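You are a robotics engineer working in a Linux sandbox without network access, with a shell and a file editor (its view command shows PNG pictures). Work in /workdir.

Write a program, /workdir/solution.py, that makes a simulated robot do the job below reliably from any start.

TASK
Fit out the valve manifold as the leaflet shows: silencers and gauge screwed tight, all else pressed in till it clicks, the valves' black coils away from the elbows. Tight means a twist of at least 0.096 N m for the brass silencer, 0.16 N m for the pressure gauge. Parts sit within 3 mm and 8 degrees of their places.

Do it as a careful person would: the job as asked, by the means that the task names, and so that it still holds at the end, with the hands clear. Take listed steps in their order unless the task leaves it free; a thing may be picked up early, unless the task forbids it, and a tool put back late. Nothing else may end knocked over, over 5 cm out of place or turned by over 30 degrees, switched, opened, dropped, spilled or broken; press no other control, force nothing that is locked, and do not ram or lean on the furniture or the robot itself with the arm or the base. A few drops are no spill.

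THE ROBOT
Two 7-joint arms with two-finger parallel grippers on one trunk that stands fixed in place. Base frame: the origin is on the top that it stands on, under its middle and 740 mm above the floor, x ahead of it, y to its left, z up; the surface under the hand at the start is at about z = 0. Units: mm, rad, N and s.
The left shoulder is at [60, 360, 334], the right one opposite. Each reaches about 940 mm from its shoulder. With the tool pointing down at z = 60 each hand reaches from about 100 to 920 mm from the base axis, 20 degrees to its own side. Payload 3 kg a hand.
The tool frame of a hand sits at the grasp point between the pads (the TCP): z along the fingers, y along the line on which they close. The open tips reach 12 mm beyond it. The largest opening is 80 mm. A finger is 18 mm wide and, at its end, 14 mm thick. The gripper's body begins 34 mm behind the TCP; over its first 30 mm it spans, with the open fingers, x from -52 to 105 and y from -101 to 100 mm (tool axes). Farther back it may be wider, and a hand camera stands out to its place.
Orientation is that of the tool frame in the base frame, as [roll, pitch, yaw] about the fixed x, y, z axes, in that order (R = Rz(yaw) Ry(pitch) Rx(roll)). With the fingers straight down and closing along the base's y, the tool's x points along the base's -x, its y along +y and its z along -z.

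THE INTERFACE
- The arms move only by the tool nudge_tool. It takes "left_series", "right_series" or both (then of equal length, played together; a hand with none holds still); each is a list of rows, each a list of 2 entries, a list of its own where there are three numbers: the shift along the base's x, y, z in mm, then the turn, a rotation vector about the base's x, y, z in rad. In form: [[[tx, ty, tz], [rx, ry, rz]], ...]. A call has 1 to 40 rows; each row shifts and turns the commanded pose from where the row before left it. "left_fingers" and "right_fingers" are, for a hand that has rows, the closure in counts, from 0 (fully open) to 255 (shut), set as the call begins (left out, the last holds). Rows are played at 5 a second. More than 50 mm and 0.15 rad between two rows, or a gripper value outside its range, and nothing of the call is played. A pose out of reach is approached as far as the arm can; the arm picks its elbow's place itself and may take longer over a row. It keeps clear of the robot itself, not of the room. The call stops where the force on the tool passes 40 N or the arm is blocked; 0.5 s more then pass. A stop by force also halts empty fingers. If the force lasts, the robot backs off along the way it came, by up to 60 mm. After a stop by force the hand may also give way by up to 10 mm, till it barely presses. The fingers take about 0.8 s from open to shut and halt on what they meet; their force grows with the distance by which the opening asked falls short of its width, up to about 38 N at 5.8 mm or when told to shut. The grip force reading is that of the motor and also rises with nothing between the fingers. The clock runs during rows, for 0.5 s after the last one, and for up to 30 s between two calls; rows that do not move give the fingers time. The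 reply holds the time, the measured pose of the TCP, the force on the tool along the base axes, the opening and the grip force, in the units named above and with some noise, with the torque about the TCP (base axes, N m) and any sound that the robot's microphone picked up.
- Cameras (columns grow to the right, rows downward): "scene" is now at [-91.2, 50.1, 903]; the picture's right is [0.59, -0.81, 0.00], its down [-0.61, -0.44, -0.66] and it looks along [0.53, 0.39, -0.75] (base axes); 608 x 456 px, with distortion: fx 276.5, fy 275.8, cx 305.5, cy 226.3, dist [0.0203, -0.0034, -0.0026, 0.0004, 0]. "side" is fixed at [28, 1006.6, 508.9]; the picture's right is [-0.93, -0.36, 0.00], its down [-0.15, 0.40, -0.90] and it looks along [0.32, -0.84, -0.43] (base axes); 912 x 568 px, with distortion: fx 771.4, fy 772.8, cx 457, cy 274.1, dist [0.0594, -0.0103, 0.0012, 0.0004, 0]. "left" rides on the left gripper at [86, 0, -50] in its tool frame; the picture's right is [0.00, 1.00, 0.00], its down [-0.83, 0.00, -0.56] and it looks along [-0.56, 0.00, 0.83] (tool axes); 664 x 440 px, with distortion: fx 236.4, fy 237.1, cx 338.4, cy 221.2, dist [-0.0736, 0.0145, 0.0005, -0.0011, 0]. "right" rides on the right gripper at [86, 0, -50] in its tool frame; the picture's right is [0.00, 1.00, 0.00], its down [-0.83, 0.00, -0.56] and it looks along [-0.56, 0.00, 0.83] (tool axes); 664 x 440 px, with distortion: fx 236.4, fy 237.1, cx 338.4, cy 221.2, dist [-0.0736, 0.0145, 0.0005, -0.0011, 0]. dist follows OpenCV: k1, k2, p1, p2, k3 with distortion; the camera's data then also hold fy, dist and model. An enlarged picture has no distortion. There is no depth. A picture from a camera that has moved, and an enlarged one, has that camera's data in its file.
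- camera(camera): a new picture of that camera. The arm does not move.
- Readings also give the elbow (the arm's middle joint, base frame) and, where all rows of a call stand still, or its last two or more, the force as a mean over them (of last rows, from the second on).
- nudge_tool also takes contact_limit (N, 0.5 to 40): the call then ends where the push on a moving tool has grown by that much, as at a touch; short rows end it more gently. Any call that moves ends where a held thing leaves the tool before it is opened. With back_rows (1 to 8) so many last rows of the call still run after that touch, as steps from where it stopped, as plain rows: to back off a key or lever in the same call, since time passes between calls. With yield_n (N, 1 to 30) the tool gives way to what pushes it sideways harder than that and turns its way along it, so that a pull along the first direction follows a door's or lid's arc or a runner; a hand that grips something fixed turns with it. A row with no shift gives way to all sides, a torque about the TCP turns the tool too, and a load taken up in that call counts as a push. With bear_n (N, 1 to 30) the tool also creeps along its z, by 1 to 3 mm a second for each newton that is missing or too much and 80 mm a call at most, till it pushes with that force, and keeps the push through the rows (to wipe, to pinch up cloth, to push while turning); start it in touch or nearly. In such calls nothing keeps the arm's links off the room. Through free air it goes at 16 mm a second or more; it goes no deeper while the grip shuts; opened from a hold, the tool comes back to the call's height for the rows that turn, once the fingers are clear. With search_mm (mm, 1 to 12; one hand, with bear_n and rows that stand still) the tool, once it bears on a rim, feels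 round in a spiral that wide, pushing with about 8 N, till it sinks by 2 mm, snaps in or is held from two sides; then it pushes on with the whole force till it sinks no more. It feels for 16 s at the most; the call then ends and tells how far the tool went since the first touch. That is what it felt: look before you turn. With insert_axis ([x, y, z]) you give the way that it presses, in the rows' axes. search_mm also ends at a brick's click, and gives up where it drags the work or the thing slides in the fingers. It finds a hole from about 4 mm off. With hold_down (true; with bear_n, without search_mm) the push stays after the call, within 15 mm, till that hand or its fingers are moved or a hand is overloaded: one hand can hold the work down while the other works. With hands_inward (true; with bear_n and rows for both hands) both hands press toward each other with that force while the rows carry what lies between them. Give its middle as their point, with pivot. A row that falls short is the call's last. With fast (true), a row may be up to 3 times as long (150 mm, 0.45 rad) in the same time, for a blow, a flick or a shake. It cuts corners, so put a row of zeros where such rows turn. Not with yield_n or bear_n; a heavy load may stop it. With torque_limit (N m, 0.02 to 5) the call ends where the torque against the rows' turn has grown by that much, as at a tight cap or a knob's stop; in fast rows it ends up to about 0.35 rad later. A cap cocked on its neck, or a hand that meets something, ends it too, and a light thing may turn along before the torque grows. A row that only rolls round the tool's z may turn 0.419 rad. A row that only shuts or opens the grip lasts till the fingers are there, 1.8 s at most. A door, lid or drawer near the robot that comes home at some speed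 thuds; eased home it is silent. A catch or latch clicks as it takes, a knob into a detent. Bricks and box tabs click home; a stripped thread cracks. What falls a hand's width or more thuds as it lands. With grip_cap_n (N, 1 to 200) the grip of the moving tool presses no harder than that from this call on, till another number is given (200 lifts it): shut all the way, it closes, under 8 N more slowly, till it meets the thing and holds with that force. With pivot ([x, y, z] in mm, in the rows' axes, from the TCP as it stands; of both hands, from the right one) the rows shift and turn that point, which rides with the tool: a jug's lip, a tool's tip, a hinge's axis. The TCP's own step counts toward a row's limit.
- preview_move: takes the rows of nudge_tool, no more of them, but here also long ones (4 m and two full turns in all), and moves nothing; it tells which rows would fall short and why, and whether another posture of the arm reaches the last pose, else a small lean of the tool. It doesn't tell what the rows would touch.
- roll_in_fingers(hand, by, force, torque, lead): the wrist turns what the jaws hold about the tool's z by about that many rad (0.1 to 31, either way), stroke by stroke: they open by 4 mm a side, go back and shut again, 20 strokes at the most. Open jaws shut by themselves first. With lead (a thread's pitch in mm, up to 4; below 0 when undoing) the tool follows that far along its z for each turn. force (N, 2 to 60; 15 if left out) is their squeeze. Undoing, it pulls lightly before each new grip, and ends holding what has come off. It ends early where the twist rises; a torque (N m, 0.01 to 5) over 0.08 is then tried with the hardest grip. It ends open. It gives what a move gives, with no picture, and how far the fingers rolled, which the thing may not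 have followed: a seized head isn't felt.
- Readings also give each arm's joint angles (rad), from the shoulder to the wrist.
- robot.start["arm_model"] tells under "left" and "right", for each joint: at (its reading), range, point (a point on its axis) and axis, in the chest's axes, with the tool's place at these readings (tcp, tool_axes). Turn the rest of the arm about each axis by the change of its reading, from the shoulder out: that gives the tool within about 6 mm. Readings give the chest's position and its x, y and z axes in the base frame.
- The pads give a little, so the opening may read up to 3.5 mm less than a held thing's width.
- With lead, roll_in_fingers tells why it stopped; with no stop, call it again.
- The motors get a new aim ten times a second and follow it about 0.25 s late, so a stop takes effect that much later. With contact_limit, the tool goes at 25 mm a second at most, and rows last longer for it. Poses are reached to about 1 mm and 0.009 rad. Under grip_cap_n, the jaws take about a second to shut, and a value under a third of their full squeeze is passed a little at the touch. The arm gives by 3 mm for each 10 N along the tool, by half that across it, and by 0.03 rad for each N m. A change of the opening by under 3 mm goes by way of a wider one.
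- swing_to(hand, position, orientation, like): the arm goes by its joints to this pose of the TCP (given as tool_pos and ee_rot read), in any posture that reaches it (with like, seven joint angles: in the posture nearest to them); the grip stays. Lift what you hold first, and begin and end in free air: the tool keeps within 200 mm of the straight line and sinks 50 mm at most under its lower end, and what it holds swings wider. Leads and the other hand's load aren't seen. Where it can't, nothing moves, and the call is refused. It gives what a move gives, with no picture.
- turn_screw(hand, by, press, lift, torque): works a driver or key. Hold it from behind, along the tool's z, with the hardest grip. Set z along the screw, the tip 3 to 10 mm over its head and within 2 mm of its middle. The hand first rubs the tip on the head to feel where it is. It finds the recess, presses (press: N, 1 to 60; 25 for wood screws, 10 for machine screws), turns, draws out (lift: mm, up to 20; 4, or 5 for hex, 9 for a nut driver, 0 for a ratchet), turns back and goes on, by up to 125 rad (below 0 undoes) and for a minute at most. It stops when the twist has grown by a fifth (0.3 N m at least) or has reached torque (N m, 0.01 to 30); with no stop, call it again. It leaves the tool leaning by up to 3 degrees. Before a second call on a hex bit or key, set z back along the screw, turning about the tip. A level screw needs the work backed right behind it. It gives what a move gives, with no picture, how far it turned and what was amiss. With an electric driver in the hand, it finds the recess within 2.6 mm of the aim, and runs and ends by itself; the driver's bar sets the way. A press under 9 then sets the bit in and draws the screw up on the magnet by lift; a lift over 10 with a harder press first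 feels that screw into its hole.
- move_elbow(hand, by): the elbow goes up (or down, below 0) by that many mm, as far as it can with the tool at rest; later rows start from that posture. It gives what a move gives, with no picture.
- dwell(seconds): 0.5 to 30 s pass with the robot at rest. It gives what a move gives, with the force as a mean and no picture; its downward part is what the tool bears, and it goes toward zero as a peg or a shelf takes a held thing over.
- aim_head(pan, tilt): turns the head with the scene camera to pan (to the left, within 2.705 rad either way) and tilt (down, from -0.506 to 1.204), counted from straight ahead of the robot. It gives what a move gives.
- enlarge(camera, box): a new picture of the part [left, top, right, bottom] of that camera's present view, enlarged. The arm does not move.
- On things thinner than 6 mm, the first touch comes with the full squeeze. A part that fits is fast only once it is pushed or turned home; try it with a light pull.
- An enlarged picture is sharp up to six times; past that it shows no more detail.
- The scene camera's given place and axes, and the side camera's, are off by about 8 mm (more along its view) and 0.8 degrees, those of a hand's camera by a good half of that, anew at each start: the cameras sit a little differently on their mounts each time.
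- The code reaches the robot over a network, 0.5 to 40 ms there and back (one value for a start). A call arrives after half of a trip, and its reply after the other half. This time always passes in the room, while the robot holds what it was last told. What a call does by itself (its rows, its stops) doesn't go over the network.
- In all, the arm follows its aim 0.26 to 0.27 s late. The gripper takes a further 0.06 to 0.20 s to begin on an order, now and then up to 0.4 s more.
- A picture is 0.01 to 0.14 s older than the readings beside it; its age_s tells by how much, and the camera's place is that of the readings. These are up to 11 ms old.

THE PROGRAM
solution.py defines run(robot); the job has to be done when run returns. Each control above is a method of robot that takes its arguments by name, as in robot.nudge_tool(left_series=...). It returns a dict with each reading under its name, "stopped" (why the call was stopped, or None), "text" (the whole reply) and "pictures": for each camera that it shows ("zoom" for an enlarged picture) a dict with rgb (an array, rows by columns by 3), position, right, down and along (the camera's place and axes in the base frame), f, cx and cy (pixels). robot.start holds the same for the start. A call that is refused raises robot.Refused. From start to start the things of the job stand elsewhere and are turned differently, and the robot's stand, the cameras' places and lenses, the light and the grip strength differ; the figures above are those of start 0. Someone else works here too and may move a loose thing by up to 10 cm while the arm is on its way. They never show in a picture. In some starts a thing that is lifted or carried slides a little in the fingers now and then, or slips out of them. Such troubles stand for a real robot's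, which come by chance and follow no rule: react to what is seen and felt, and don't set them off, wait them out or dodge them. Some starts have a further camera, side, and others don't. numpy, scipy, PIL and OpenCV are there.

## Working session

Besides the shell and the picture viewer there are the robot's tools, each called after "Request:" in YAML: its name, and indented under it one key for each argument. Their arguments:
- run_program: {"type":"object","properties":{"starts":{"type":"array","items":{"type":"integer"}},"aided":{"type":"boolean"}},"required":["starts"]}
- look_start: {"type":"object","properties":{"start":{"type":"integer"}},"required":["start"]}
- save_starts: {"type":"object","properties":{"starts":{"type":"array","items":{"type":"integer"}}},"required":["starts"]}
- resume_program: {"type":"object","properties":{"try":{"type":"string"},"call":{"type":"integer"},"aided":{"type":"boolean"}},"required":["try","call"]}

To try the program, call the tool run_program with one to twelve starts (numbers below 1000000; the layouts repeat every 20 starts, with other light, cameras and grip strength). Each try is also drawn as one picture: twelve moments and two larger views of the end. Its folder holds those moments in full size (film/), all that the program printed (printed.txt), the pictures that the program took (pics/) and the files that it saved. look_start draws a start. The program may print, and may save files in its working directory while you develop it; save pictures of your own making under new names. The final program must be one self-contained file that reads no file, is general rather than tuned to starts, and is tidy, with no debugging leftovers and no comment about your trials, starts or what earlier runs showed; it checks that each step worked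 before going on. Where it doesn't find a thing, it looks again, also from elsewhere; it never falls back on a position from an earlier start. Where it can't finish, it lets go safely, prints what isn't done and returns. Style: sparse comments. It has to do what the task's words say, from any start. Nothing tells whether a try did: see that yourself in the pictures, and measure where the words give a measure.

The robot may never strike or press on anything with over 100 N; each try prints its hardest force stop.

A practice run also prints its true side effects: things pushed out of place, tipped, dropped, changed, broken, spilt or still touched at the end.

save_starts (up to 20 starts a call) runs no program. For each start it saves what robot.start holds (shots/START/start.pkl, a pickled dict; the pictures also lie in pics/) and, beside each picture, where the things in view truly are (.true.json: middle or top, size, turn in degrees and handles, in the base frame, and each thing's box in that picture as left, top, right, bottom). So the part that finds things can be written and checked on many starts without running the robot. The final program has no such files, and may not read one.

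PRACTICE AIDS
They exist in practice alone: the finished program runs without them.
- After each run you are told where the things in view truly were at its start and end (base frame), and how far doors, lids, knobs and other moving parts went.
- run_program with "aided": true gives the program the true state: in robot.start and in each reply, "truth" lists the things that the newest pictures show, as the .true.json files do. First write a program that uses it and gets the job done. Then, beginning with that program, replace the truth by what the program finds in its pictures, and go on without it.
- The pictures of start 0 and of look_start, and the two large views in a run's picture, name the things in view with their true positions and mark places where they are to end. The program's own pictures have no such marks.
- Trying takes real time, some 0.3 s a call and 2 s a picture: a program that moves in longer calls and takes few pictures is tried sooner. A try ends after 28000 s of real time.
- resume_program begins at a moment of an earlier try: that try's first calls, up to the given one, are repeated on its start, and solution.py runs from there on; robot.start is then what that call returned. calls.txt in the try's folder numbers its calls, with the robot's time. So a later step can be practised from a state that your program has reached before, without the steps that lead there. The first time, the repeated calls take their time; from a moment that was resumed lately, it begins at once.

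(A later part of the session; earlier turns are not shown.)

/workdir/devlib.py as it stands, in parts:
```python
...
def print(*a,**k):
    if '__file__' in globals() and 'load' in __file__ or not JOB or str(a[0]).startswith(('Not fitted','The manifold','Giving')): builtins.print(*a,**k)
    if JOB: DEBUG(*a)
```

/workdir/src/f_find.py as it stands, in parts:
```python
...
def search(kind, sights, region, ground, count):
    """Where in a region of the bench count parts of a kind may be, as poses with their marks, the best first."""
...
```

```bash
cd /workdir && cut -c1-200 runs/031_start12/printed.txt | head -60; cut -c1-330 runs/031_start12/debug.txt | head
```

```text
--- 217 413 85 0 [-0.26  0.   -0.97]
15.0 [227.  11.  30.] [ 0.96  1.46  1.07  0.67 -0.83  1.37 -1.64] [-0.5 -0.1 -0.2] None []
13.0 [227.   8.  29.] [ 0.94  1.48  1.16  0.7  -0.97  1.39 -1.6 ] [0.8 0.2 0.3] None []
11.0 [227.   5.  26.] [ 0.92  1.56  1.36  0.7  -1.21  1.45 -1.57] [ 0.  -1.2 -0.7] None []
9.0 [227.   5.  26.] [ 0.92  1.56  1.36  0.7  -1.21  1.45 -1.57] [-0.5 -0.5 -0.9] None []
7.0 [227.   5.  26.] [ 0.92  1.56  1.36  0.7  -1.21  1.45 -1.57] [0.2 0.7 0.6] None []
5.0 [227.   5.  26.] [ 0.92  1.56  1.36  0.7  -1.21  1.45 -1.57] [ 0.7 -1.1 -0.7] None []
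3.0 [227.   5.  26.] [ 0.92  1.56  1.36  0.7  -1.21  1.45 -1.57] [ 0.4 -0.5  0.7] None []
1.0 [227.   5.  26.] [ 0.92  1.56  1.36  0.7  -1.21  1.45 -1.57] [ 0.7 -0.1  0.5] None []
-1.0 [227.   5.  26.] [ 0.92  1.56  1.36  0.7  -1.21  1.45 -1.57] [0.3 0.4 0.5] None []
-3.0 [227.   5.  26.] [ 0.92  1.56  1.36  0.7  -1.21  1.45 -1.57] [0.2 0.  0.3] None []
-5.0 [227.   5.  26.] [ 0.92  1.56  1.36  0.7  -1.21  1.45 -1.57] [0.5 0.4 0. ] None []
-7.0 [227.   5.  26.] [ 0.92  1.56  1.36  0.7  -1.21  1.45 -1.57] [-0.5 -0.5  0.5] None []
-9.0 [227.   5.  26.] [ 0.92  1.56  1.36  0.7  -1.21  1.45 -1.57] [-0.1  0.9  0.6] None []
-11.0 [227.   5.  26.] [ 0.92  1.56  1.36  0.7  -1.21  1.45 -1.57] [-0.2  0.2  0. ] None []
-13.0 [227.   5.  26.] [ 0.92  1.56  1.36  0.7  -1.21  1.45 -1.57] [-0.2 -0.4  0.5] None []
-15.0 [227.   5.  26.] [ 0.92  1.56  1.36  0.7  -1.21  1.45 -1.57] [ 0.6  0.6 -1.2] None []
--- 217 377 85 0 [-0.26  0.   -0.97]
15.0 [231.  16.  26.] [ 0.97  1.09  0.55  1.13 -0.26  1.08 -1.75] [-0.4 -0.6 -0.1] None []
13.0 [230.  12.  24.] [ 0.98  1.08  0.53  1.14 -0.28  1.07 -1.73] [0.3 0.5 0.2] None []
11.0 [230.   6.  21.] [ 1.    1.07  0.52  1.15 -0.3   1.06 -1.71] [ 0.7 -0.2 -0.4] None []
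9.0 [229.   0.  20.] [ 1.01  1.05  0.5   1.18 -0.32  1.04 -1.69] [-0.3  0.1  0.3] None []
7.0 [229.  -5.  18.] [ 1.02  1.04  0.48  1.18 -0.34  1.03 -1.67] [ 0.  -0.3 -0.9] None []
5.0 [228.  -7.  16.] [ 0.99  1.06  0.55  1.2  -0.46  1.03 -1.61] [-0.7  0.1  0.4] None []
3.0 [226.  -5.  14.] [ 0.92  1.11  0.69  1.19 -0.64  1.07 -1.52] [-0.2  0.4  0.9] None []
1.0 [225.  -7.  13.] [ 0.89  1.13  0.74  1.2  -0.74  1.09 -1.47] [ 0.8 -0.2 -0.6] None []
-1.0 [225.  -8.  11.] [ 0.86  1.16  0.82  1.2  -0.85  1.12 -1.42] [-0.3  0.2 -0.3] None []
-3.0 [224. -11.   9.] [ 0.87  1.14  0.8   1.21 -0.87  1.11 -1.4 ] [-0.1  0.1  0.2] None []
-5.0 [224. -11.   9.] [ 0.87  1.14  0.8   1.21 -0.87  1.11 -1.4 ] [ 0.5 -0.4 -0.3] None []
-7.0 [224. -11.   9.] [ 0.87  1.14  0.8   1.21 -0.87  1.11 -1.4 ] [-0.2  0.5  0.4] None []
-9.0 [224. -11.   9.] [ 0.87  1.14  0.8   1.21 -0.87  1.11 -1.4 ] [ 0.1  0.3 -0.3] None []
-11.0 [224. -11.   9.] [ 0.87  1.14  0.8   1.21 -0.87  1.11 -1.4 ] [ 0.6 -0.2 -0.2] None []
-13.0 [224. -11.   9.] [ 0.87  1.14  0.8   1.21 -0.87  1.11 -1.4 ] [-0.3  1.1 -1.5] None []
-15.0 [224. -11.   9.] [ 0.87  1.14  0.8   1.21 -0.87  1.11 -1.4 ] [-0.3  0.1  0.2] None []
--- 250 413 85 0 [-0.17  0.   -0.98]
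10.0 [225.  12.  58.] [ 1.09  1.4   0.69  0.53 -0.53  1.35 -1.75] [-0.2 -0.1  0.3] None []
8.0 [228.   9.  55.] [ 1.06  1.35  0.68  0.65 -0.56  1.3  -1.71] [-0.2 -0.3  0.4] None []
6.0 [228.   4.  55.] [ 1.06  1.34  0.67  0.66 -0.57  1.29 -1.7 ] [ 0.1 -0.3  0.5] None []
4.0 [228.   4.  52.] [ 0.99  1.38  0.89  0.7  -0.83  1.31 -1.62] [-0.2  0.   0.4] None []
2.0 [227.   3.  50.] [ 0.95  1.45  1.11  0.7  -1.1   1.37 -1.57] [ 0.1 -0.6 -0.5] None []
0.0 [227.   4.  51.] [ 0.95  1.45  1.11  0.7  -1.1   1.37 -1.57] [0.4 0.4 0. ] None []
-2.0 [227.   3.  49.] [ 0.9   1.57  1.42  0.72 -1.45  1.47 -1.52] [ 0.5 -0.6 -0.3] None []
-4.0 [227.   3.  49.] [ 0.9   1.57  1.42  0.72 -1.45  1.47 -1.52] [ 0.4  0.2 -0.4] None []
-6.0 [227.   3.  49.] [ 0.9   1.57  1.42  0.72 -1.45  1.47 -1.52] [-0.2  0.6 -0.4] None []
-8.0 [227.   3.  49.] [ 0.9   1.57  1.42  0.72 -1.45  1.47 -1.52] [ 0.3 -0.8  0.8] None []
-10.0 [227.   3.  49.] [ 0.9   1.57  1.42  0.72 -1.45  1.47 -1.52] [-0.6 -0.5 -0.3] None []
-12.0 [227.   3.  49.] [ 0.9   1.57  1.42  0.72 -1.45  1.47 -1.52] [ 0.7 -0.5 -0.2] None []
-14.0 [227.   3.  49.] [ 0.9   1.57  1.42  0.72 -1.45  1.47 -1.52] [-0.1 -0.1  0.1] None []
--- 250 413 85 90 [-0.17  0.   -0.98]
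10.0 [224.   1.  11.] [ 1.13  1.39  0.55  0.51 -0.38  1.35 -0.22] [-0.3  0.2  0.9] None []
8.0 [227.   4.   8.] [ 1.12  1.34  0.54  0.6  -0.4   1.31 -0.19] [0.7 0.3 0.3] None []
6.0 [228.   5.   7.] [ 1.03  1.37  0.77  0.66 -0.68  1.31 -0.1 ] [0.6 0.5 0.2] None []
4.0 [227.   4.   7.] [ 1.    1.38  0.86  0.68 -0.81  1.31 -0.06] [ 0.8 -0.1  0.3] None []
2.0 [227.   3.   5.] [ 0.95  1.45  1.08  0.7  -1.07  1.36 -0.  ] [ 0.7 -0.4  0. ] None []
0.0 [227.   3.   5.] [ 0.95  1.45  1.08  0.7  -1.07  1.36 -0.  ] [-0.2 -0.7  0.3] None []
-2.0 [227.   3.   5.] [ 0.95  1.45  1.08  0.7  -1.07  1.36 -0.  ] [ 0.4  0.8 -0.4] None []
-4.0 [227.   3.   5.] [ 0.95  1.45  1.08  0.7  -1.07  1.36 -0.  ] [ 0.5  0.  -0.3] None []
-6.0 [227.   3.   5.] [ 0.95  1.45  1.08  0.7  -1.07  1.36 -0.  ] [-0.1  0.1 -0.1] None []
-8.0 [227.   3.   5.] [ 0.95  1.45  1.08  0.7  -1.07  1.36 -0.  ] [ 0.  -0.1 -0.6] None []
-10.0 [227.   3.   5.] [ 0.95  1.45  1.08  0.7  -1.07  1.36 -0.  ] [ 0.2 -0.1 -0.4] None []
15 #0 [c7] refused right [ 0.55  0.42  0.3   0.82 -0.17  1.31 -0.87] [ 1.07  1.28  0.62  0.71 -0.35  1.31 -1.74] 2 [ 0.4  -0.45  0.    0.95  0.02  1.3  -0.01] swing_to was refused: it found no way there; nothing moved
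16 #0 [c8] refused right [ 0.82  0.85  0.43  0.76 -0.23  1.31 -1.31] [ 1.07  1.28  0.62  0.71 -0.35  1.31 -1.74] 1 [ 0.4  -0.45  0.    0.95  0.02  1.3  -0.01] swing_to was refused: it found no way there; nothing moved
18 #0 [c9] refused right [ 0.96  1.06  0.48  0.73 -0.25  1.31 -1.54] [ 1.07  1.28  0.62  0.71 -0.35  1.31 -1.74] 0 [ 0.4  -0.45  0.    0.95  0.02  1.3  -0.01] swing_to was refused: it found no way there; nothing moved
42 #0       call 28 nudge_tool right [216.7, 411.1, 84.4] [-0.1, -0.8, -0.6] [0.0, -0.02, 0.0] 13.90 {'right hand out of reach, approached as far as the arm can': 'row 2 (row 2: the arm is stretched; short by 1.0 mm and 0.052 rad)'}
80 #0       call 66 nudge_tool right [249.1, 410.6, 84.7] [-0.2, -0.1, -0.4] [0.01, -0.01, 0.02] 13.90 {'right hand out of reach, approached as far as the arm can': 'row 3 (row 3: the arm is stretched; short by 2.0 mm and 0.105 rad)'}
84 #0 [c68] refused right [ 1.04  1.23  0.58  0.61 -0.38  1.43 -0.24] [ 1.16  1.29  0.39  0.6  -0.22  1.33 -0.23] 2 [ 0.4  -0.45  0.    0.95  0.02  1.3  -0.01] swing_to was refused: it found no way there; nothing moved
85 #0 [c69] refused right [ 1.07  1.27  0.57  0.61 -0.38  1.39 -0.22] [ 1.16  1.29  0.39  0.6  -0.22  1.33 -0.23] 1 [ 0.4  -0.45  0.    0.95  0.02  1.3  -0.01] swing_to was refused: it found no way there; nothing moved
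86 #0 [c70] refused right [ 1.09  1.29  0.56  0.6  -0.38  1.36 -0.2 ] [ 1.16  1.29  0.39  0.6  -0.22  1.33 -0.23] 0 [ 0.4  -0.45  0.    0.95  0.02  1.3  -0.01] swing_to was refused: it found no way there; nothing moved
102 #0       call 86 nudge_tool right [249.6, 412.0, 85.0] [-0.5, -0.6, 0.0] [0.05, 0.01, 0.01] 13.90 {'right hand out of reach, approached as far as the arm can': 'row 2 (row 2: the arm is stretched; short by 1.0 mm and 0.052 rad)'}
124 #0       call 104 nudge_tool right [249.7, 410.2, 84.5] [-0.1, 0.9, -0.2] [-0.02, -0.03, 0.04] 13.90 {'right hand out of reach, approached as far as the arm can': 'row 3 (row 3: the arm is stretched; short by 1.0 mm and 0.087 rad)'}
```

```bash
cd /workdir && cat > y9.py <<'EOF'
import re,glob
import numpy as np, collections
H=collections.defaultdict(list)
for d in sorted(glob.glob('runs/029_start*')+glob.glob('runs/030_start*')+glob.glob('runs/028_start*')):
    ins=None; n=0; last=None; hist=[]
    for l in open(d+'/debug.txt'):
        if ' pick ' in l: hist=[]
        if '] pass' in l: hist.append('pass')
        if ' glance' in l: hist.append(l.split('glance')[1].strip())
        if '] insert' in l: ins=l.split('insert')[1].strip()
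        if ' lowered' in l: low=l.split('lowered')[1].strip()
        m=re.search(r'judged (.*?) \[(.*?)\] t([\d.]+) y(-?\d+) ([\d.-]+) ([\d.-]+) (\[.*\]) (\w+)',l)
        if m:
            if m[8]=='True': H[m[1]].append(float(m[6]))
            if m[1]=='elbow' and ins: print(d[5:],m[2],'yaw',m[4],'m',m[5],'|',ins,'|',low[:4],hist[-1:])
            ins=None
for k,v in H.items(): print(k,len(v),np.percentile(v,[0,5,50,95,100]).round(2),np.sort(v)[-6:])
EOF
python y9.py
```

```text
028_start40 262.9 362.7  31.5 yaw 5 m 1.10 | right 0.61 18.50 0.49 [-0.28  0.21 26.03] | 1.43 ['1.35 1.42 [-0.   0.   0.1  0.1  0.1 -0.3]']
028_start40 262.9 326.6  30.7 yaw 6 m 1.14 | right 1.56 18.50 0.19 [-0.02  0.33 19.78] | 4.98 ['1.31 1.25 [-0.5  0.1  0.2 -0.3  0.   0.3]']
028_start40 262.9 254.9  30.4 yaw -0 m 1.27 | right 0.02 23.00 0.34 [ 0.2  -0.42 15.6 ] | 4.50 ['1.33 1.32 [ 0.5 -0.1 -0.2  0.4 -0.   0.1]']
028_start41 212.9 212.8  31.5 yaw 3 m 0.80 | right 1.55 18.50 1.11 [ 0.61 -0.25 25.53] | 4.63 ['1.16 1.06 [-0.1 -0.   0.1 -0.   0.1  0. ]']
028_start41 212.9 176.9  31.4 yaw 1 m 0.90 | right 1.52 18.50 0.37 [ 0.07 -0.17 19.86] | 0.46 ['1.24 1.36 [ 1.1  0.   0.4  0.2 -0.4  0.6]']
028_start43 263.  212.8  31.  yaw 4 m 1.26 | right 0.53 18.50 0.54 [ 0.13 -0.1  25.51] | 4.41 ['1.36 1.56 [-0.3  0.1  0.2 -0.1 -0.  -0. ]']
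028_start43 262.9 177.   29.7 yaw -0 m 1.13 | right 1.64 23.00 14.90 [ 0.87  0.1  21.47] | 0.67 ['1.33 1.40 [ 0.9  0.   0.6  0.1 -0.6  0.1]']
028_start43 262.9 105.   31.1 yaw 0 m 1.28 | right 0.02 23.00 0.43 [-0.09  0.03 15.46] | 1.26 ['1.35 1.30 [ 0.7 -0.2 -0.5  0.4 -0.1  0.1]']
028_start44 212.8 213.   31.4 yaw 2 m 1.15 | right 0.51 18.50 0.20 [-0.16 -0.05 25.44] | 5.74 ['1.04 1.32 [ 0.5  0.  -0.4  0.1 -0.2  0. ]']
028_start44 212.8 177.   31.3 yaw 2 m 1.14 | right 0.51 18.50 0.18 [ 0.22 -0.03 20.  ] | 4.60 ['1.30 1.26 [ 0.6 -0.  -0.3  0.1  0.1 -0. ]']
028_start44 212.8 105.   31.3 yaw 1 m 1.19 | right 0.61 23.00 0.89 [ 0.59  0.14 25.77] | 0.37 ['1.33 1.12 [ 0.1  0.1  0.  -0.1  0.  -0.2]']
028_start45 212.8 212.6  31.3 yaw 7 m 1.11 | right 0.51 18.50 0.22 [ 3.8   0.13 26.61] | 2.11 ['1.38 0.95 [-0.8 -0.   0.4  0.   0.1 -0. ]']
028_start45 212.8 213.   31.2 yaw 0 m 1.43 | right 0.52 18.50 0.31 [ 0.33 -0.05 24.8 ] | 4.70 ['1.40 1.40 [-0.   0.   0.1  0.   0.1 -0.1]']
028_start45 212.8 176.8  31.6 yaw 4 m 1.14 | right 0.52 18.50 0.31 [ 0.06 -0.05 19.75] | 5.05 ['1.31 1.46 [-0.5 -0.   0.2  0.   0.1 -0.2]']
028_start45 212.8 105.   31.  yaw 0 m 1.55 | right 0.35 23.00 0.21 [ 0.05  0.14 16.27] | 4.57 ['1.29 1.41 [-0.8  0.   0.3  0.  -0.   0.1]']
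028_start46 262.9 262.7  31.5 yaw 7 m 1.03 | right 0.53 18.50 0.63 [-0.34  0.04 26.78] | 1.78 ['0.96 0.92 [-0.   0.   0.1  0.   0.1 -0. ]']
028_start46 262.9 262.8  31.2 yaw 6 m 1.06 | right 0.53 18.50 0.55 [-0.4   0.24 24.7 ] | 5.00 ['0.97 0.96 [-0.   0.   0.1 -0.   0.  -0. ]']
028_start46 262.9 227.   30.5 yaw 2 m 1.19 | right 0.51 18.50 0.02 [-0.32  0.16 25.51] | 1.31 ['1.38 1.33 [-0.2  0.   0.2 -0.1  0.1  0. ]']
028_start46 262.8 155.1  30.6 yaw -1 m 1.49 | right 0.02 23.00 0.37 [ 0.64  0.03 13.54] | 2.54 ['1.32 1.18 [-0.2  0.1  0.2 -0.2  0.2 -0.3]']
028_start47 263.  262.9  31.5 yaw 3 m 1.21 | right 3.02 18.50 0.16 [ 1.21 -0.19 24.32] | 4.82 ['1.30 1.35 [-0.2  0.   0.2  0.   0.1 -0.1]']
028_start47 262.9 226.9  31.3 yaw 3 m 1.01 | right 0.54 18.50 1.02 [ 0.12  0.13 19.77] | 5.07 ['1.24 1.23 [-0.5 -0.   0.1 -0.1  0.  -0. ]']
028_start47 262.8 155.   30.9 yaw 0 m 1.44 | right 0.01 23.00 0.20 [-0.37 -0.16 18.79] | 5.29 ['1.26 1.26 [ 0.  -0.  -0.   0.  -0.1 -0.3]']
029_start48 212.8 312.8  30.6 yaw 3 m 1.25 | right 1.12 18.50 0.25 [ 0.76  0.09 25.71] | 1.41 ['1.29 1.34 [-0.3 -0.1  0.1  0.1 -0.1  0. ]']
029_start48 212.8 276.9  30.9 yaw 3 m 1.24 | right 1.05 23.00 0.18 [ 2.98 -0.29 23.48] | 5.88 ['1.24 1.33 [-0.2 -0.   0.  -0.  -0.3  0.2]']
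029_start48 212.8 204.9  30.8 yaw 1 m 1.23 | right 0.05 23.00 0.93 [ 0.81  0.14 15.16] | 4.16 ['1.34 1.42 [ 0.3  0.1 -0.1 -0.1  0.2  0. ]']
029_start49 262.9 262.8  31.2 yaw 3 m 1.24 | right 0.56 18.50 1.12 [-1.37 -0.67 26.81] | 6.21 ['1.35 1.14 [-0.3 -0.1  0.2  0.1  0.1 -0.3]']
029_start49 262.9 226.7  31.4 yaw 6 m 1.14 | right 1.52 18.50 0.20 [-1.38 -0.11 21.93] | 1.93 ['1.32 1.25 [ 0.1 -0.  -0.1  0.1 -0.  -0.1]']
029_start49 262.9 154.8  31.7 yaw 3 m 1.07 | right 0.53 18.50 0.48 [ 3.99  0.61 15.58] | 4.68 ['1.32 1.35 [ 0.6 -0.  -0.4  0.1 -0.1 -0.1]']
029_start53 213.  212.7  31.6 yaw 5 m 1.06 | right 1.18 18.50 15.62 [ 1.69 -0.07 26.81] | 5.41 ['1.46 1.46 [-0.8 -0.   0.5  0.1  0.2 -0.1]']
029_start53 213.  176.8  30.8 yaw 3 m 1.18 | right 0.52 18.50 0.42 [ 0.52 -0.05 24.75] | 2.15 ['1.38 1.33 [-0.5 -0.1  0.3  0.2  0.1 -0.1]']
029_start53 213.  105.   30.7 yaw 1 m 1.52 | right 0.38 23.00 0.23 [ 0.75 -0.05 16.13] | 5.03 ['1.31 1.30 [-0.  -0.   0.  -0.1 -0.2 -0.1]']
029_start54 262.8 212.9  30.2 yaw 1 m 1.40 | right 2.88 18.50 29.95 [-0.98 -0.38 18.25] | 4.45 ['1.21 1.51 [-0.3  0.1  0.  -0.2 -0.2  0.1]']
029_start54 262.8 176.9  30.9 yaw 2 m 1.50 | right 0.50 18.50 0.04 [ 0.91 -0.07 21.5 ] | 2.30 ['1.30 1.28 [-0.1 -0.   0.   0.1 -0.  -0.1]']
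029_start54 262.8 105.1  30.5 yaw -2 m 1.56 | right 0.03 23.00 0.45 [-1.53 -0.4  16.65] | 1.85 ['1.37 1.36 [-0.6  0.   0.3 -0.1  0.1 -0.1]']
029_start55 212.9 262.8  30.7 yaw 5 m 1.40 | right 0.58 18.50 1.46 [-0.04 -0.09 25.14] | -0.2 ['1.19 1.39 [-0.7  0.6  0.2  0.2  0.  -0.5]']
029_start55 212.9 226.9  31.2 yaw 3 m 1.07 | right 0.52 18.50 0.39 [-3.23 -0.02 26.34] | 5.24 ['1.33 1.18 [ 0.2  0.  -0.2  0.1 -0.1 -0. ]']
029_start55 212.8 155.   30.3 yaw 1 m 1.49 | left 1.55 23.00 0.55 [ 0.47 -0.01 15.4 ] | 4.90 ['1.38 1.41 [-0.5  0.1  0.3 -0.1  0.  -0.4]']
029_start56 212.9 212.8  30.7 yaw 3 m 1.10 | right 0.51 18.50 0.09 [ 0.56  0.21 26.04] | 1.94 ['1.02 1.08 [-0. -0.  0. -0. -0.  0.]']
029_start56 212.9 176.9  30.6 yaw 2 m 1.32 | right 0.52 18.50 0.40 [ 0.13  0.07 22.46] | 4.56 ['1.33 1.31 [-0.   0.   0.1  0.1 -0.  -0.1]']
029_start56 212.8 105.   30.6 yaw 0 m 1.30 | right 2.14 23.00 30.17 [-1.46 -0.13 27.5 ] | 1.90 ['1.44 1.30 [-0.4  0.   0.1 -0.  -0.2  0.1]']
029_start57 263.2 213.3  31.3 yaw -5 m 1.34 | right 0.55 18.50 1.13 [ 0.94 -0.56 24.78] | 4.78 ['1.29 0.82 [-0.8  0.   0.6 -0.1 -0.1  0. ]']
029_start57 263.1 177.   31.5 yaw 2 m 1.07 | right 0.53 18.50 0.68 [ 0.22  0.04 23.42] | 4.62 ['1.30 1.34 [ 0.7 -0.  -0.4  0.   0.1  0.1]']
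029_start57 262.9 105.   30.9 yaw 1 m 1.55 | right 0.02 23.00 0.17 [-0.59 -0.21 17.59] | 2.29 ['1.29 1.22 [-0.2 -0.   0.1  0.2 -0.1 -0.2]']
030_start42 212.6 212.2  31.3 yaw 2 m 1.16 | right 0.55 18.50 1.11 [ 0.46 -0.06 25.64] | 4.64 ['0.99 1.04 [-0.   0.   0.1 -0.   0.1 -0.1]']
030_start42 212.8 176.7  31.2 yaw 0 m 1.21 | right 0.52 18.50 0.28 [ 0.05 -0.12 22.29] | 2.29 ['1.32 1.31 [ 0.5  0.1 -0.3  0.   0.1 -0.1]']
030_start42 212.9 104.9  30.8 yaw -1 m 1.52 | right 0.34 23.00 0.08 [ 0.33  0.13 16.22] | 5.12 ['1.35 1.50 [-0.8 -0.   0.3  0.  -0.   0. ]']
030_start50 212.5 212.3  31.5 yaw -0 m 1.54 | right 0.52 18.50 0.26 [ 0.09  0.38 26.88] | 4.88 ['1.43 1.43 [-0.  -0.   0.  -0.1  0.   0.1]']
030_start50 212.8 176.4  30.8 yaw 8 m 1.54 | left 2.57 18.50 0.43 [-0.85  0.14 21.55] | 1.05 ['1.14 1.22 [-0.4  0.   0.2  0.2 -0.  -0.3]']
030_start50 212.7 104.1  31.  yaw 2 m 1.31 | right 3.20 23.00 15.60 [ 6.65 -0.77 25.49] | 1.09 ['1.35 1.49 [-0.7 -0.   0.6 -0.1  0.2  0.1]']
030_start58 213.2 212.8  31.9 yaw -2 m 1.57 | right 1.83 18.50 15.25 [-1.95 -0.05 24.66] | 1.36 ['1.42 1.36 [ 0.3  0.1  0.5 -0.5  0.   0.3]']
030_start58 212.9 176.5  30.7 yaw 2 m 1.55 | right 0.52 18.50 0.36 [ 0.23 -0.02 22.69] | 1.09 ['1.37 1.11 [-0.5 -0.   0.2  0.1 -0.   0.1]']
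030_start58 212.9 105.2  31.6 yaw -0 m 1.27 | right 0.64 23.00 0.75 [-0.39 -0.08 17.3 ] | 5.60 ['1.39 1.31 [ 0.3  0.  -0.3  0.1 -0.1  0. ]']
030_start59 213.1 312.2  31.3 yaw -0 m 1.46 | right 1.22 18.50 1.02 [-0.64 -0.02 25.53] | 0.63 ['1.27 1.15 [-0.6  0.2  0.3 -0.4 -0.   0.4]']
030_start59 212.9 276.1  31.1 yaw -1 m 1.42 | right 0.58 18.50 0.13 [-0.06 -0.14 22.5 ] | 1.60 ['1.34 1.32 [ 0.2 -0.  -0.1 -0.1 -0.1  0.2]']
030_start59 212.6 204.9  31.5 yaw 2 m 1.31 | right 0.04 23.00 0.77 [-0.71  0.24 17.71] | 5.01 ['1.33 1.37 [ 0.5 -0.1 -0.3 -0.   0.1  0.1]']
030_start61 213.  212.7  31.  yaw 1 m 1.51 | right 0.53 18.50 0.62 [-0.48  0.14 26.25] | 1.85 ['1.37 1.48 [-0.8  0.   0.4  0.1 -0.   0.1]']
030_start61 213.  177.3  30.9 yaw -2 m 1.06 | right 5.30 23.00 30.07 [ 2.09 -0.06 26.68] | 1.58 ['1.49 1.44 [ 0.1  0.1  0.1 -0.1  0.   0.1]']
030_start61 212.7 104.7  30.4 yaw 3 m 1.48 | right 0.55 23.00 0.62 [-0.65  0.3  15.85] | 4.85 ['1.28 1.35 [-0.9  0.2  0.4  0.  -0.1 -0.2]']
030_start76 212.7 212.8  31.8 yaw 0 m 1.25 | right 0.52 18.50 0.23 [-1.3  -0.47 26.07] | 5.17 ['1.04 1.20 [ 0.6 -0.1 -0.5 -0.   0.   0.5]']
030_start76 212.7 176.1  30.3 yaw 1 m 1.53 | right 0.50 18.50 0.04 [ 1.41  0.41 23.72] | 1.82 ['1.36 1.37 [-0.  -0.   0.   0.1  0.  -0.2]']
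030_start76 212.7 104.6  30.5 yaw 1 m 1.44 | right 1.92 23.00 30.05 [-0.35  0.53 26.42] | 2.02 ['1.43 1.34 [-0.7 -0.   0.2 -0.1 -0.2 -0.1]']
silencer 78 [-0.73 -0.56  0.12  0.75  1.3 ] [0.71 0.75 0.76 0.76 0.83 1.3 ]
gauge 39 [-1.87 -0.42  0.26  0.73  0.86] [0.68 0.69 0.72 0.73 0.75 0.86]
blue valve 39 [-1.45 -1.44 -0.37  1.12  1.31] [0.73 0.85 0.96 1.11 1.17 1.31]
orange valve 40 [-1.28 -1.13  0.06  1.01  2.22] [0.88 0.89 0.9  0.96 1.87 2.22]
blanking module 41 [-0.91 -0.74 -0.03  1.02  4.54] [0.54 0.57 0.79 1.02 4.21 4.54]
green valve 39 [-1.99 -1.33 -0.12  0.99  1.42] [0.49 0.53 0.56 0.98 1.09 1.42]
elbow 118 [-1.41 -0.7  -0.04  0.64  0.94] [0.66 0.74 0.83 0.9  0.92 0.94]
plug 36 [-2.9  -2.88 -1.76  0.45  0.8 ] [-0.25 -0.    0.14  0.44  0.48  0.8 ]
```

```bash
cd /workdir && n=$(grep -n "judged elbow.*y8 " runs/030_start50/debug.txt | head -1 | cut -d: -f1); sed -n "$((n-34)),$((n+3))p" runs/030_start50/debug.txt | cut -c1-230 | grep -v "swing dev"; grep -h "searched" runs/030_start*/debug.txt | sed 's/.*\] \[/[/' | awk -F'[][]' '{print $2}' | awk '{print $6}' | sort -n | uniq -c | tr '\n' ';'
```

```text
2080 #144 [c518]  judged elbow [212.5 212.3  31.5] t0.0 y-0 1.54 0.49 [False False] True
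2086 #144 [c518] pick elbow [329.8  94.9  19.3] t0.8 y-168 right 2.65 14 27.00 14.23 False False
2099 #145 [c522]  hover 1.61 [ 0.1  0.5  0.  -0.   0.   0.2]
2123 #147    held 1.36 1.34 [-0.2  0.1  0.2  0.   0.6 -0.1] [-0.2  0.1  0.1  0.3  1.1 -0.3]
2123 #147 [c532] held elbow [330.2  95.7  85.2] t0.2 y-168 1.36 12.80
2123 #147 [c532] onward 2.75 inf
2123 #147 [c532] insert right 2.75 18.50 14.27 [-0.2   0.38 22.1 ]
2150 #147 elbow: no free way for the arm
2150 #147 [c535] TROUBLE no free way for the arm 
2179 #149    held 1.41 1.42 [ 0.4  0.2  0.4 -0.1  0.3 -0.4] [ 0.4  0.2  0.4 -0.2  0.5 -1. ]
2179 #149 [c541] held elbow [329.8  95.8  84.9] t0.2 y-167 1.41 12.80
2181 #149 [c541] onward 6.88 inf
2181 #149 [c541] insert right 6.88 18.50 13.99 [-0.54  0.53 22.4 ]
2213 #149 elbow: no free way for the arm
2213 #149 [c543] TROUBLE no free way for the arm 
2245 #151    held 1.24 1.21 [-0.2 -0.3 -0.9  0.1 -0.1  0.4] [-0.1 -0.5 -1.   0.4  0.   0.6]
2245 #151 [c548] held elbow [330.2  95.6  85.7] t0.0 y-168 1.24 12.80
2246 #151 [c548] put 1.32 [220.24 -94.09  35.57]
2265 #152 [c554]  glance 1.27 1.40 [-0.5  0.1  0.2  0.  -0.1 -0. ]
2272 #152       call 556 nudge_tool right [220.0, -94.5, 36.0] [0.1, 0.3, -0.4] [0.0, -0.01, 0.0] 12.70 {'stopped': "stopped in row 14 (right hand): the force on the tool changed by as much as was asked; the commanded pose now lie
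2295 #154  seen elbow [219.5 -92.6  18. ] t0.3 y-89 1.62 2
2303 #154 [c568] pick elbow [219.5 -92.6  18. ] t0.3 y-89 left 3.55 14 27.00 0.29 False False
2312 #155 [c571]  hover 1.58 [-0.1  0.9  0.1 -0.   0.  -0. ]
2332 #157    held 1.35 1.34 [-0.  -0.1 -1.2  0.2 -0.4 -0.1] [-0.  -0.2 -1.2  0.5 -0.6 -0.3]
2332 #157 [c582] held elbow [219.1 -92.7  86.5] t0.4 y-89 1.35 12.80
2332 #157 [c582] onward 2.57 inf
2332 #157 [c582] insert left 2.57 18.50 0.43 [-0.85  0.14 21.55]
2351 #157 [c586] refused left [ 1.19 -0.31 -0.46  2.57 -1.28 -0.08 -1.66] [ 1.57 -0.27 -0.86  2.65 -1.93 -0.24 -0.74] 2 [-0.02 -0.45  0.01  0.95  0.01  1.3  -0.  ] swing_to was refused: it found no way there; nothing moved
2360 #158 [c591]  glance 1.14 1.22 [-0.4  0.   0.2  0.2 -0.  -0.3]
2365 #158       call 594 nudge_tool left [215.0, 176.8, 60.5] [1.8, -0.5, 0.5] [-0.02, -0.04, -0.02] 13.30 {'stopped': "stopped in row 6 (left hand): the force on the tool changed by as much as was asked; the commanded pose now li
2365 #158 [c594]  lowered 1.05 [ 1.8 -0.5  0.5]
2369 #158 [c595]  searched 8.65 [-0.1 -0.9  6.5] [ 1.5 -0.5  5.4 -0.   0.1 -0. ] {'yield_n': 1}
2375 #158       call 596 nudge_tool left [216.2, 176.9, 47.4] [2.1, 0.6, 17.1] [-0.02, 0.0, 0.01] 13.30 {'heard': 'snap'}
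2375 #158 [c596]  pressed [ 2.1  0.6 17.1] -0.15 True
2382 #159 [c601]  judged elbow [212.8 176.4  30.8] t0.0 y8 1.54 -0.21 [False  True] True
2401 #161 [c610]  judged elbow [212.9 176.4  31.9] t0.0 y6 1.48 0.90 [False False] True
2403 #161 [c610] pick elbow [517.2 -74.1  19.4] t0.5 y-157 right 6.22 14 27.00 15.41 False False
2415 #162 [c614]  hover 1.67 [ 0.2 -0.4  0.  -0.  -0.   0.2]
      1 -1.5;      1 -1.3;      3 -0.4;      2 -0.3;      6 -0.2;     11 -0.1;      6 -0.;      8 0.;      7 0.1;      1 0.2;      1 0.3;      1 0.4;      1 0.6;
```

```bash
cd /workdir && grep -n "def fit_held" -A42 src/f_find.py; grep -n "^def mark" -B1 -A22 src/f_find.py;  grep -n "^def refine" -B1 -A45 src/f_find.py
```

```text
256:def fit_held(kind, expected, sights, tool):
257-    """The pose of a part between the fingers, with its mark; it may have slid or swung in them."""
258-    axes, spins = tool[:3, :3], {1: [0], 60: [0, 20, 40], 360: [0, 8, -8]}
259-    guesses = [expected @ pose(R=turn(Z, yaw)) for yaw in spins[kind.repeat]]
260-    firm = max((mark(kind, T, sights, stiffness=(0.7, 1.5, 0.7, 1, 1, 0.7), axes=axes) for T in guesses),
261-               key=lambda f: f[1])
262-    swung = np.array([tool @ pose(R=turn(Y, angle)) @ inverse(tool) @ firm[0] for angle in (0, 0, 15, -15, 40, -40)])
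263-    loose = distinct(kind, [firm[0], *climb(kind, swung, sights, (3, 3, 3, 4, 4, 4))])[:4]
264-    loose = max((mark(kind, T, sights, stiffness=(0.2, 0.5, 0.2, 0.3, 0.1, 0.3), axes=axes) for T in loose),
265-                key=lambda f: f[1])
266-    DEBUG("   held", firm[1], loose[1], local(expected, firm[0], axes), local(expected, loose[0], axes))  # DEV
267-    return loose if loose[1] > firm[1] + 0.06 else firm
268-
269-
270-def search(kind, sights, region, ground, count):
271-    """Where in a region of the bench count parts of a kind may be, as poses with their marks, the best first."""
272-    spots = [spot for piece in kind.cues for spot in likely_spots(kind, piece, sights, region)]
273-    found = []
274-    for _, piece, spot in sorted(spots, key=lambda spot: -spot[0])[:8 + 6 * count]:
275-        sure = [T for T, merit in found if merit > SURE]
276-        if len(sure) < count and all(np.linalg.norm(kind.centre(T) - spot) > kind.radius for T in sure):
277-            found.append(examine(kind, piece, spot, showing(sights, spot, kind.radius / 2), ground, 3))
278-    kept = []
279-    for T, merit in sorted(found, key=lambda f: -f[1]):
280-        if all(np.linalg.norm(kind.centre(T) - kind.centre(U)) > max(kind.radius / 2, 14) for U, _ in kept):
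281-            kept.append((T, merit))
282-    return kept
283-
284-
285-def find_fixture(solid, sights, region):
286-    """The pose of a large thing that stands flat on the bench, about square to the robot."""
287-    poses = pose(np.mgrid[region[0, 0]:region[1, 0]:25, region[0, 1]:region[1, 1]:35, :1].reshape(3, -1).T)
288-    poses = poses[np.argsort(-agreement(solid, poses, sights)[0])[:4]]
289-    T = climb(solid, poses, sights, (12, 12, 0, 0, 0, 5), rounds=16)[0]
290-    return refine(solid, T, sights, (8, 4, 2, 1), (0.1, 0.1, 30, 30, 30, 0.1))[0]
291-
292-
293-def clutter(sights, region):
294-    """The heights of all else that stands on the bench, and where the bench has been seen to be bare."""
295-    (left, near), (right, far) = region[:, :2].astype(int) // 2 * 2
296-    grid = np.stack(np.mgrid[left:right:2, near:far:2, 5:62:7], -1).astype(np.float32)
297-    plain, odd = np.zeros((2,) + grid.shape[:3])
298-    for sight in sights:
210-
211:def mark(kind, T, sights, ground=None, **options):
212-    """A pose after fitting, and its mark: about 1.4 for the real thing."""
213-    T, edges = refine(kind, T, sights, **options)
214-    return T, quality(kind, T, sights) + edges - (0.4 * unrest(kind, T, ground) if ground else 0)
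215-
216-
217-def distinct(kind, poses):
218-    kept = []
219-    for T in poses:
220-        if all(unlike(kind, T, U) for U in kept):
221-            kept.append(T)
222-    return kept
223-
224-
225-def examine(kind, piece, spot, sights, ground, effort):
226-    """The best pose, with its mark, for a part that has one piece at about a spot."""
227-    poses, groups = resting_poses(kind, piece, spot, ground.under(spot + ring(8, 0, 6)).max())
228-    scores, shown = agreement(kind, poses, sights)
229-    order = np.argsort(-scores + 0.1 * shown * unrest(kind, poses, ground))
230-    firsts = order[np.sort(np.unique(groups[order], return_index=True)[1])]
231-    firsts = firsts[(np.arange(len(firsts)) < 3 * effort) | (groups[firsts] < 4)]
232-    poses = climb(kind, poses[firsts], sights, (4, 4, 0, 0, 0, 12), ground, rounds=8, tries=14)
233-    if quality(kind, poses[0], sights) < 0.08:
162-
163:def refine(solid, T, sights, reaches=(2, 1.2, 0.7, 0.5), stiffness=(0.3,) * 6, axes=np.eye(3)):
164-    """Fits a solid's rims to the edges in the pictures; also gives the share of the rims that found one.
165-
166-    Stiffness holds it to the given pose, for each mm along and each degree about the axes.
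167-    """
168-    prior = T
169-    hold = np.array(stiffness) * np.repeat([1, 180 / np.pi], 3)
170-    hold = hold[:, None] * np.kron(np.eye(2), axes.T)
171-    for reach in reaches:
172-        rows, misses, weights = [np.zeros((0, 6))], [[]], [[]]
173-        for sight in sights:
174-            view = sight.view
175-            scale = view.scale(apply(T, solid.middle[None])[0])
176-            points, normals, _ = outline(solid, T, view, max(scale * solid.radius / 25, 2.5))
177-            points = apply(T, points)
178-            pixels = view.project(points)
179-            depth = (points - view.pose[:3, 3]) @ view.pose[:3, 2]
180-            free = np.all([depth < sight.depth[sight.cells(pixels + k * normals)] + 4 for k in (-2, 3)], 0)
181-            if free.sum() < 3:
182-                continue
183-            points, normals, pixels = points[free], normals[free], pixels[free]
184-            offsets, sure = find_edges(view, pixels, normals, max(reach * scale, 1.2))
185-            slopes = np.transpose([((view.project(points + e * 0.01) - pixels) * normals).sum(1) for e in (X, Y, Z)])
186-            slopes *= 100 / scale
187-            rows.append(np.c_[slopes, np.cross(points - T[:3, 3], slopes)])
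188-            misses.append(offsets / scale)
189-            weights.append(sure * min(scale / 3, 1.5))
190-        rows, misses, weights = np.vstack(rows), np.concatenate(misses), np.concatenate(weights)
191-        step = np.zeros(6)
192-        for _ in range(6):
193-            w = weights / (1 + ((misses - rows @ step) / (0.4 * reach)) ** 2)
194-            step = np.linalg.solve(rows.T * w @ rows + hold.T @ hold,
195-                                   rows.T * w @ misses + hold.T @ hold @ difference(T, prior))
196-        T = stepped(T, step)
197-    found = (weights > 0.15) & (np.abs(misses - rows @ step) < 0.6)
198-    return T, found.sum() / (len(found) + 10)
199-
200-
201-def quality(solid, T, sights):
202-    total, shown = agreement(solid, T[None], sights)
203-    return total[0] / (shown[0] + 0.2 * solid.radius ** 2)
204-
205-
206-def unlike(kind, A, B):
207-    axes = 0 if kind.repeat == 360 else 2
208-    return np.abs(A[:3, axes:3] - B[:3, axes:3]).max() > 0.35 or np.linalg.norm(A[:3, 3] - B[:3, 3]) > 6
```

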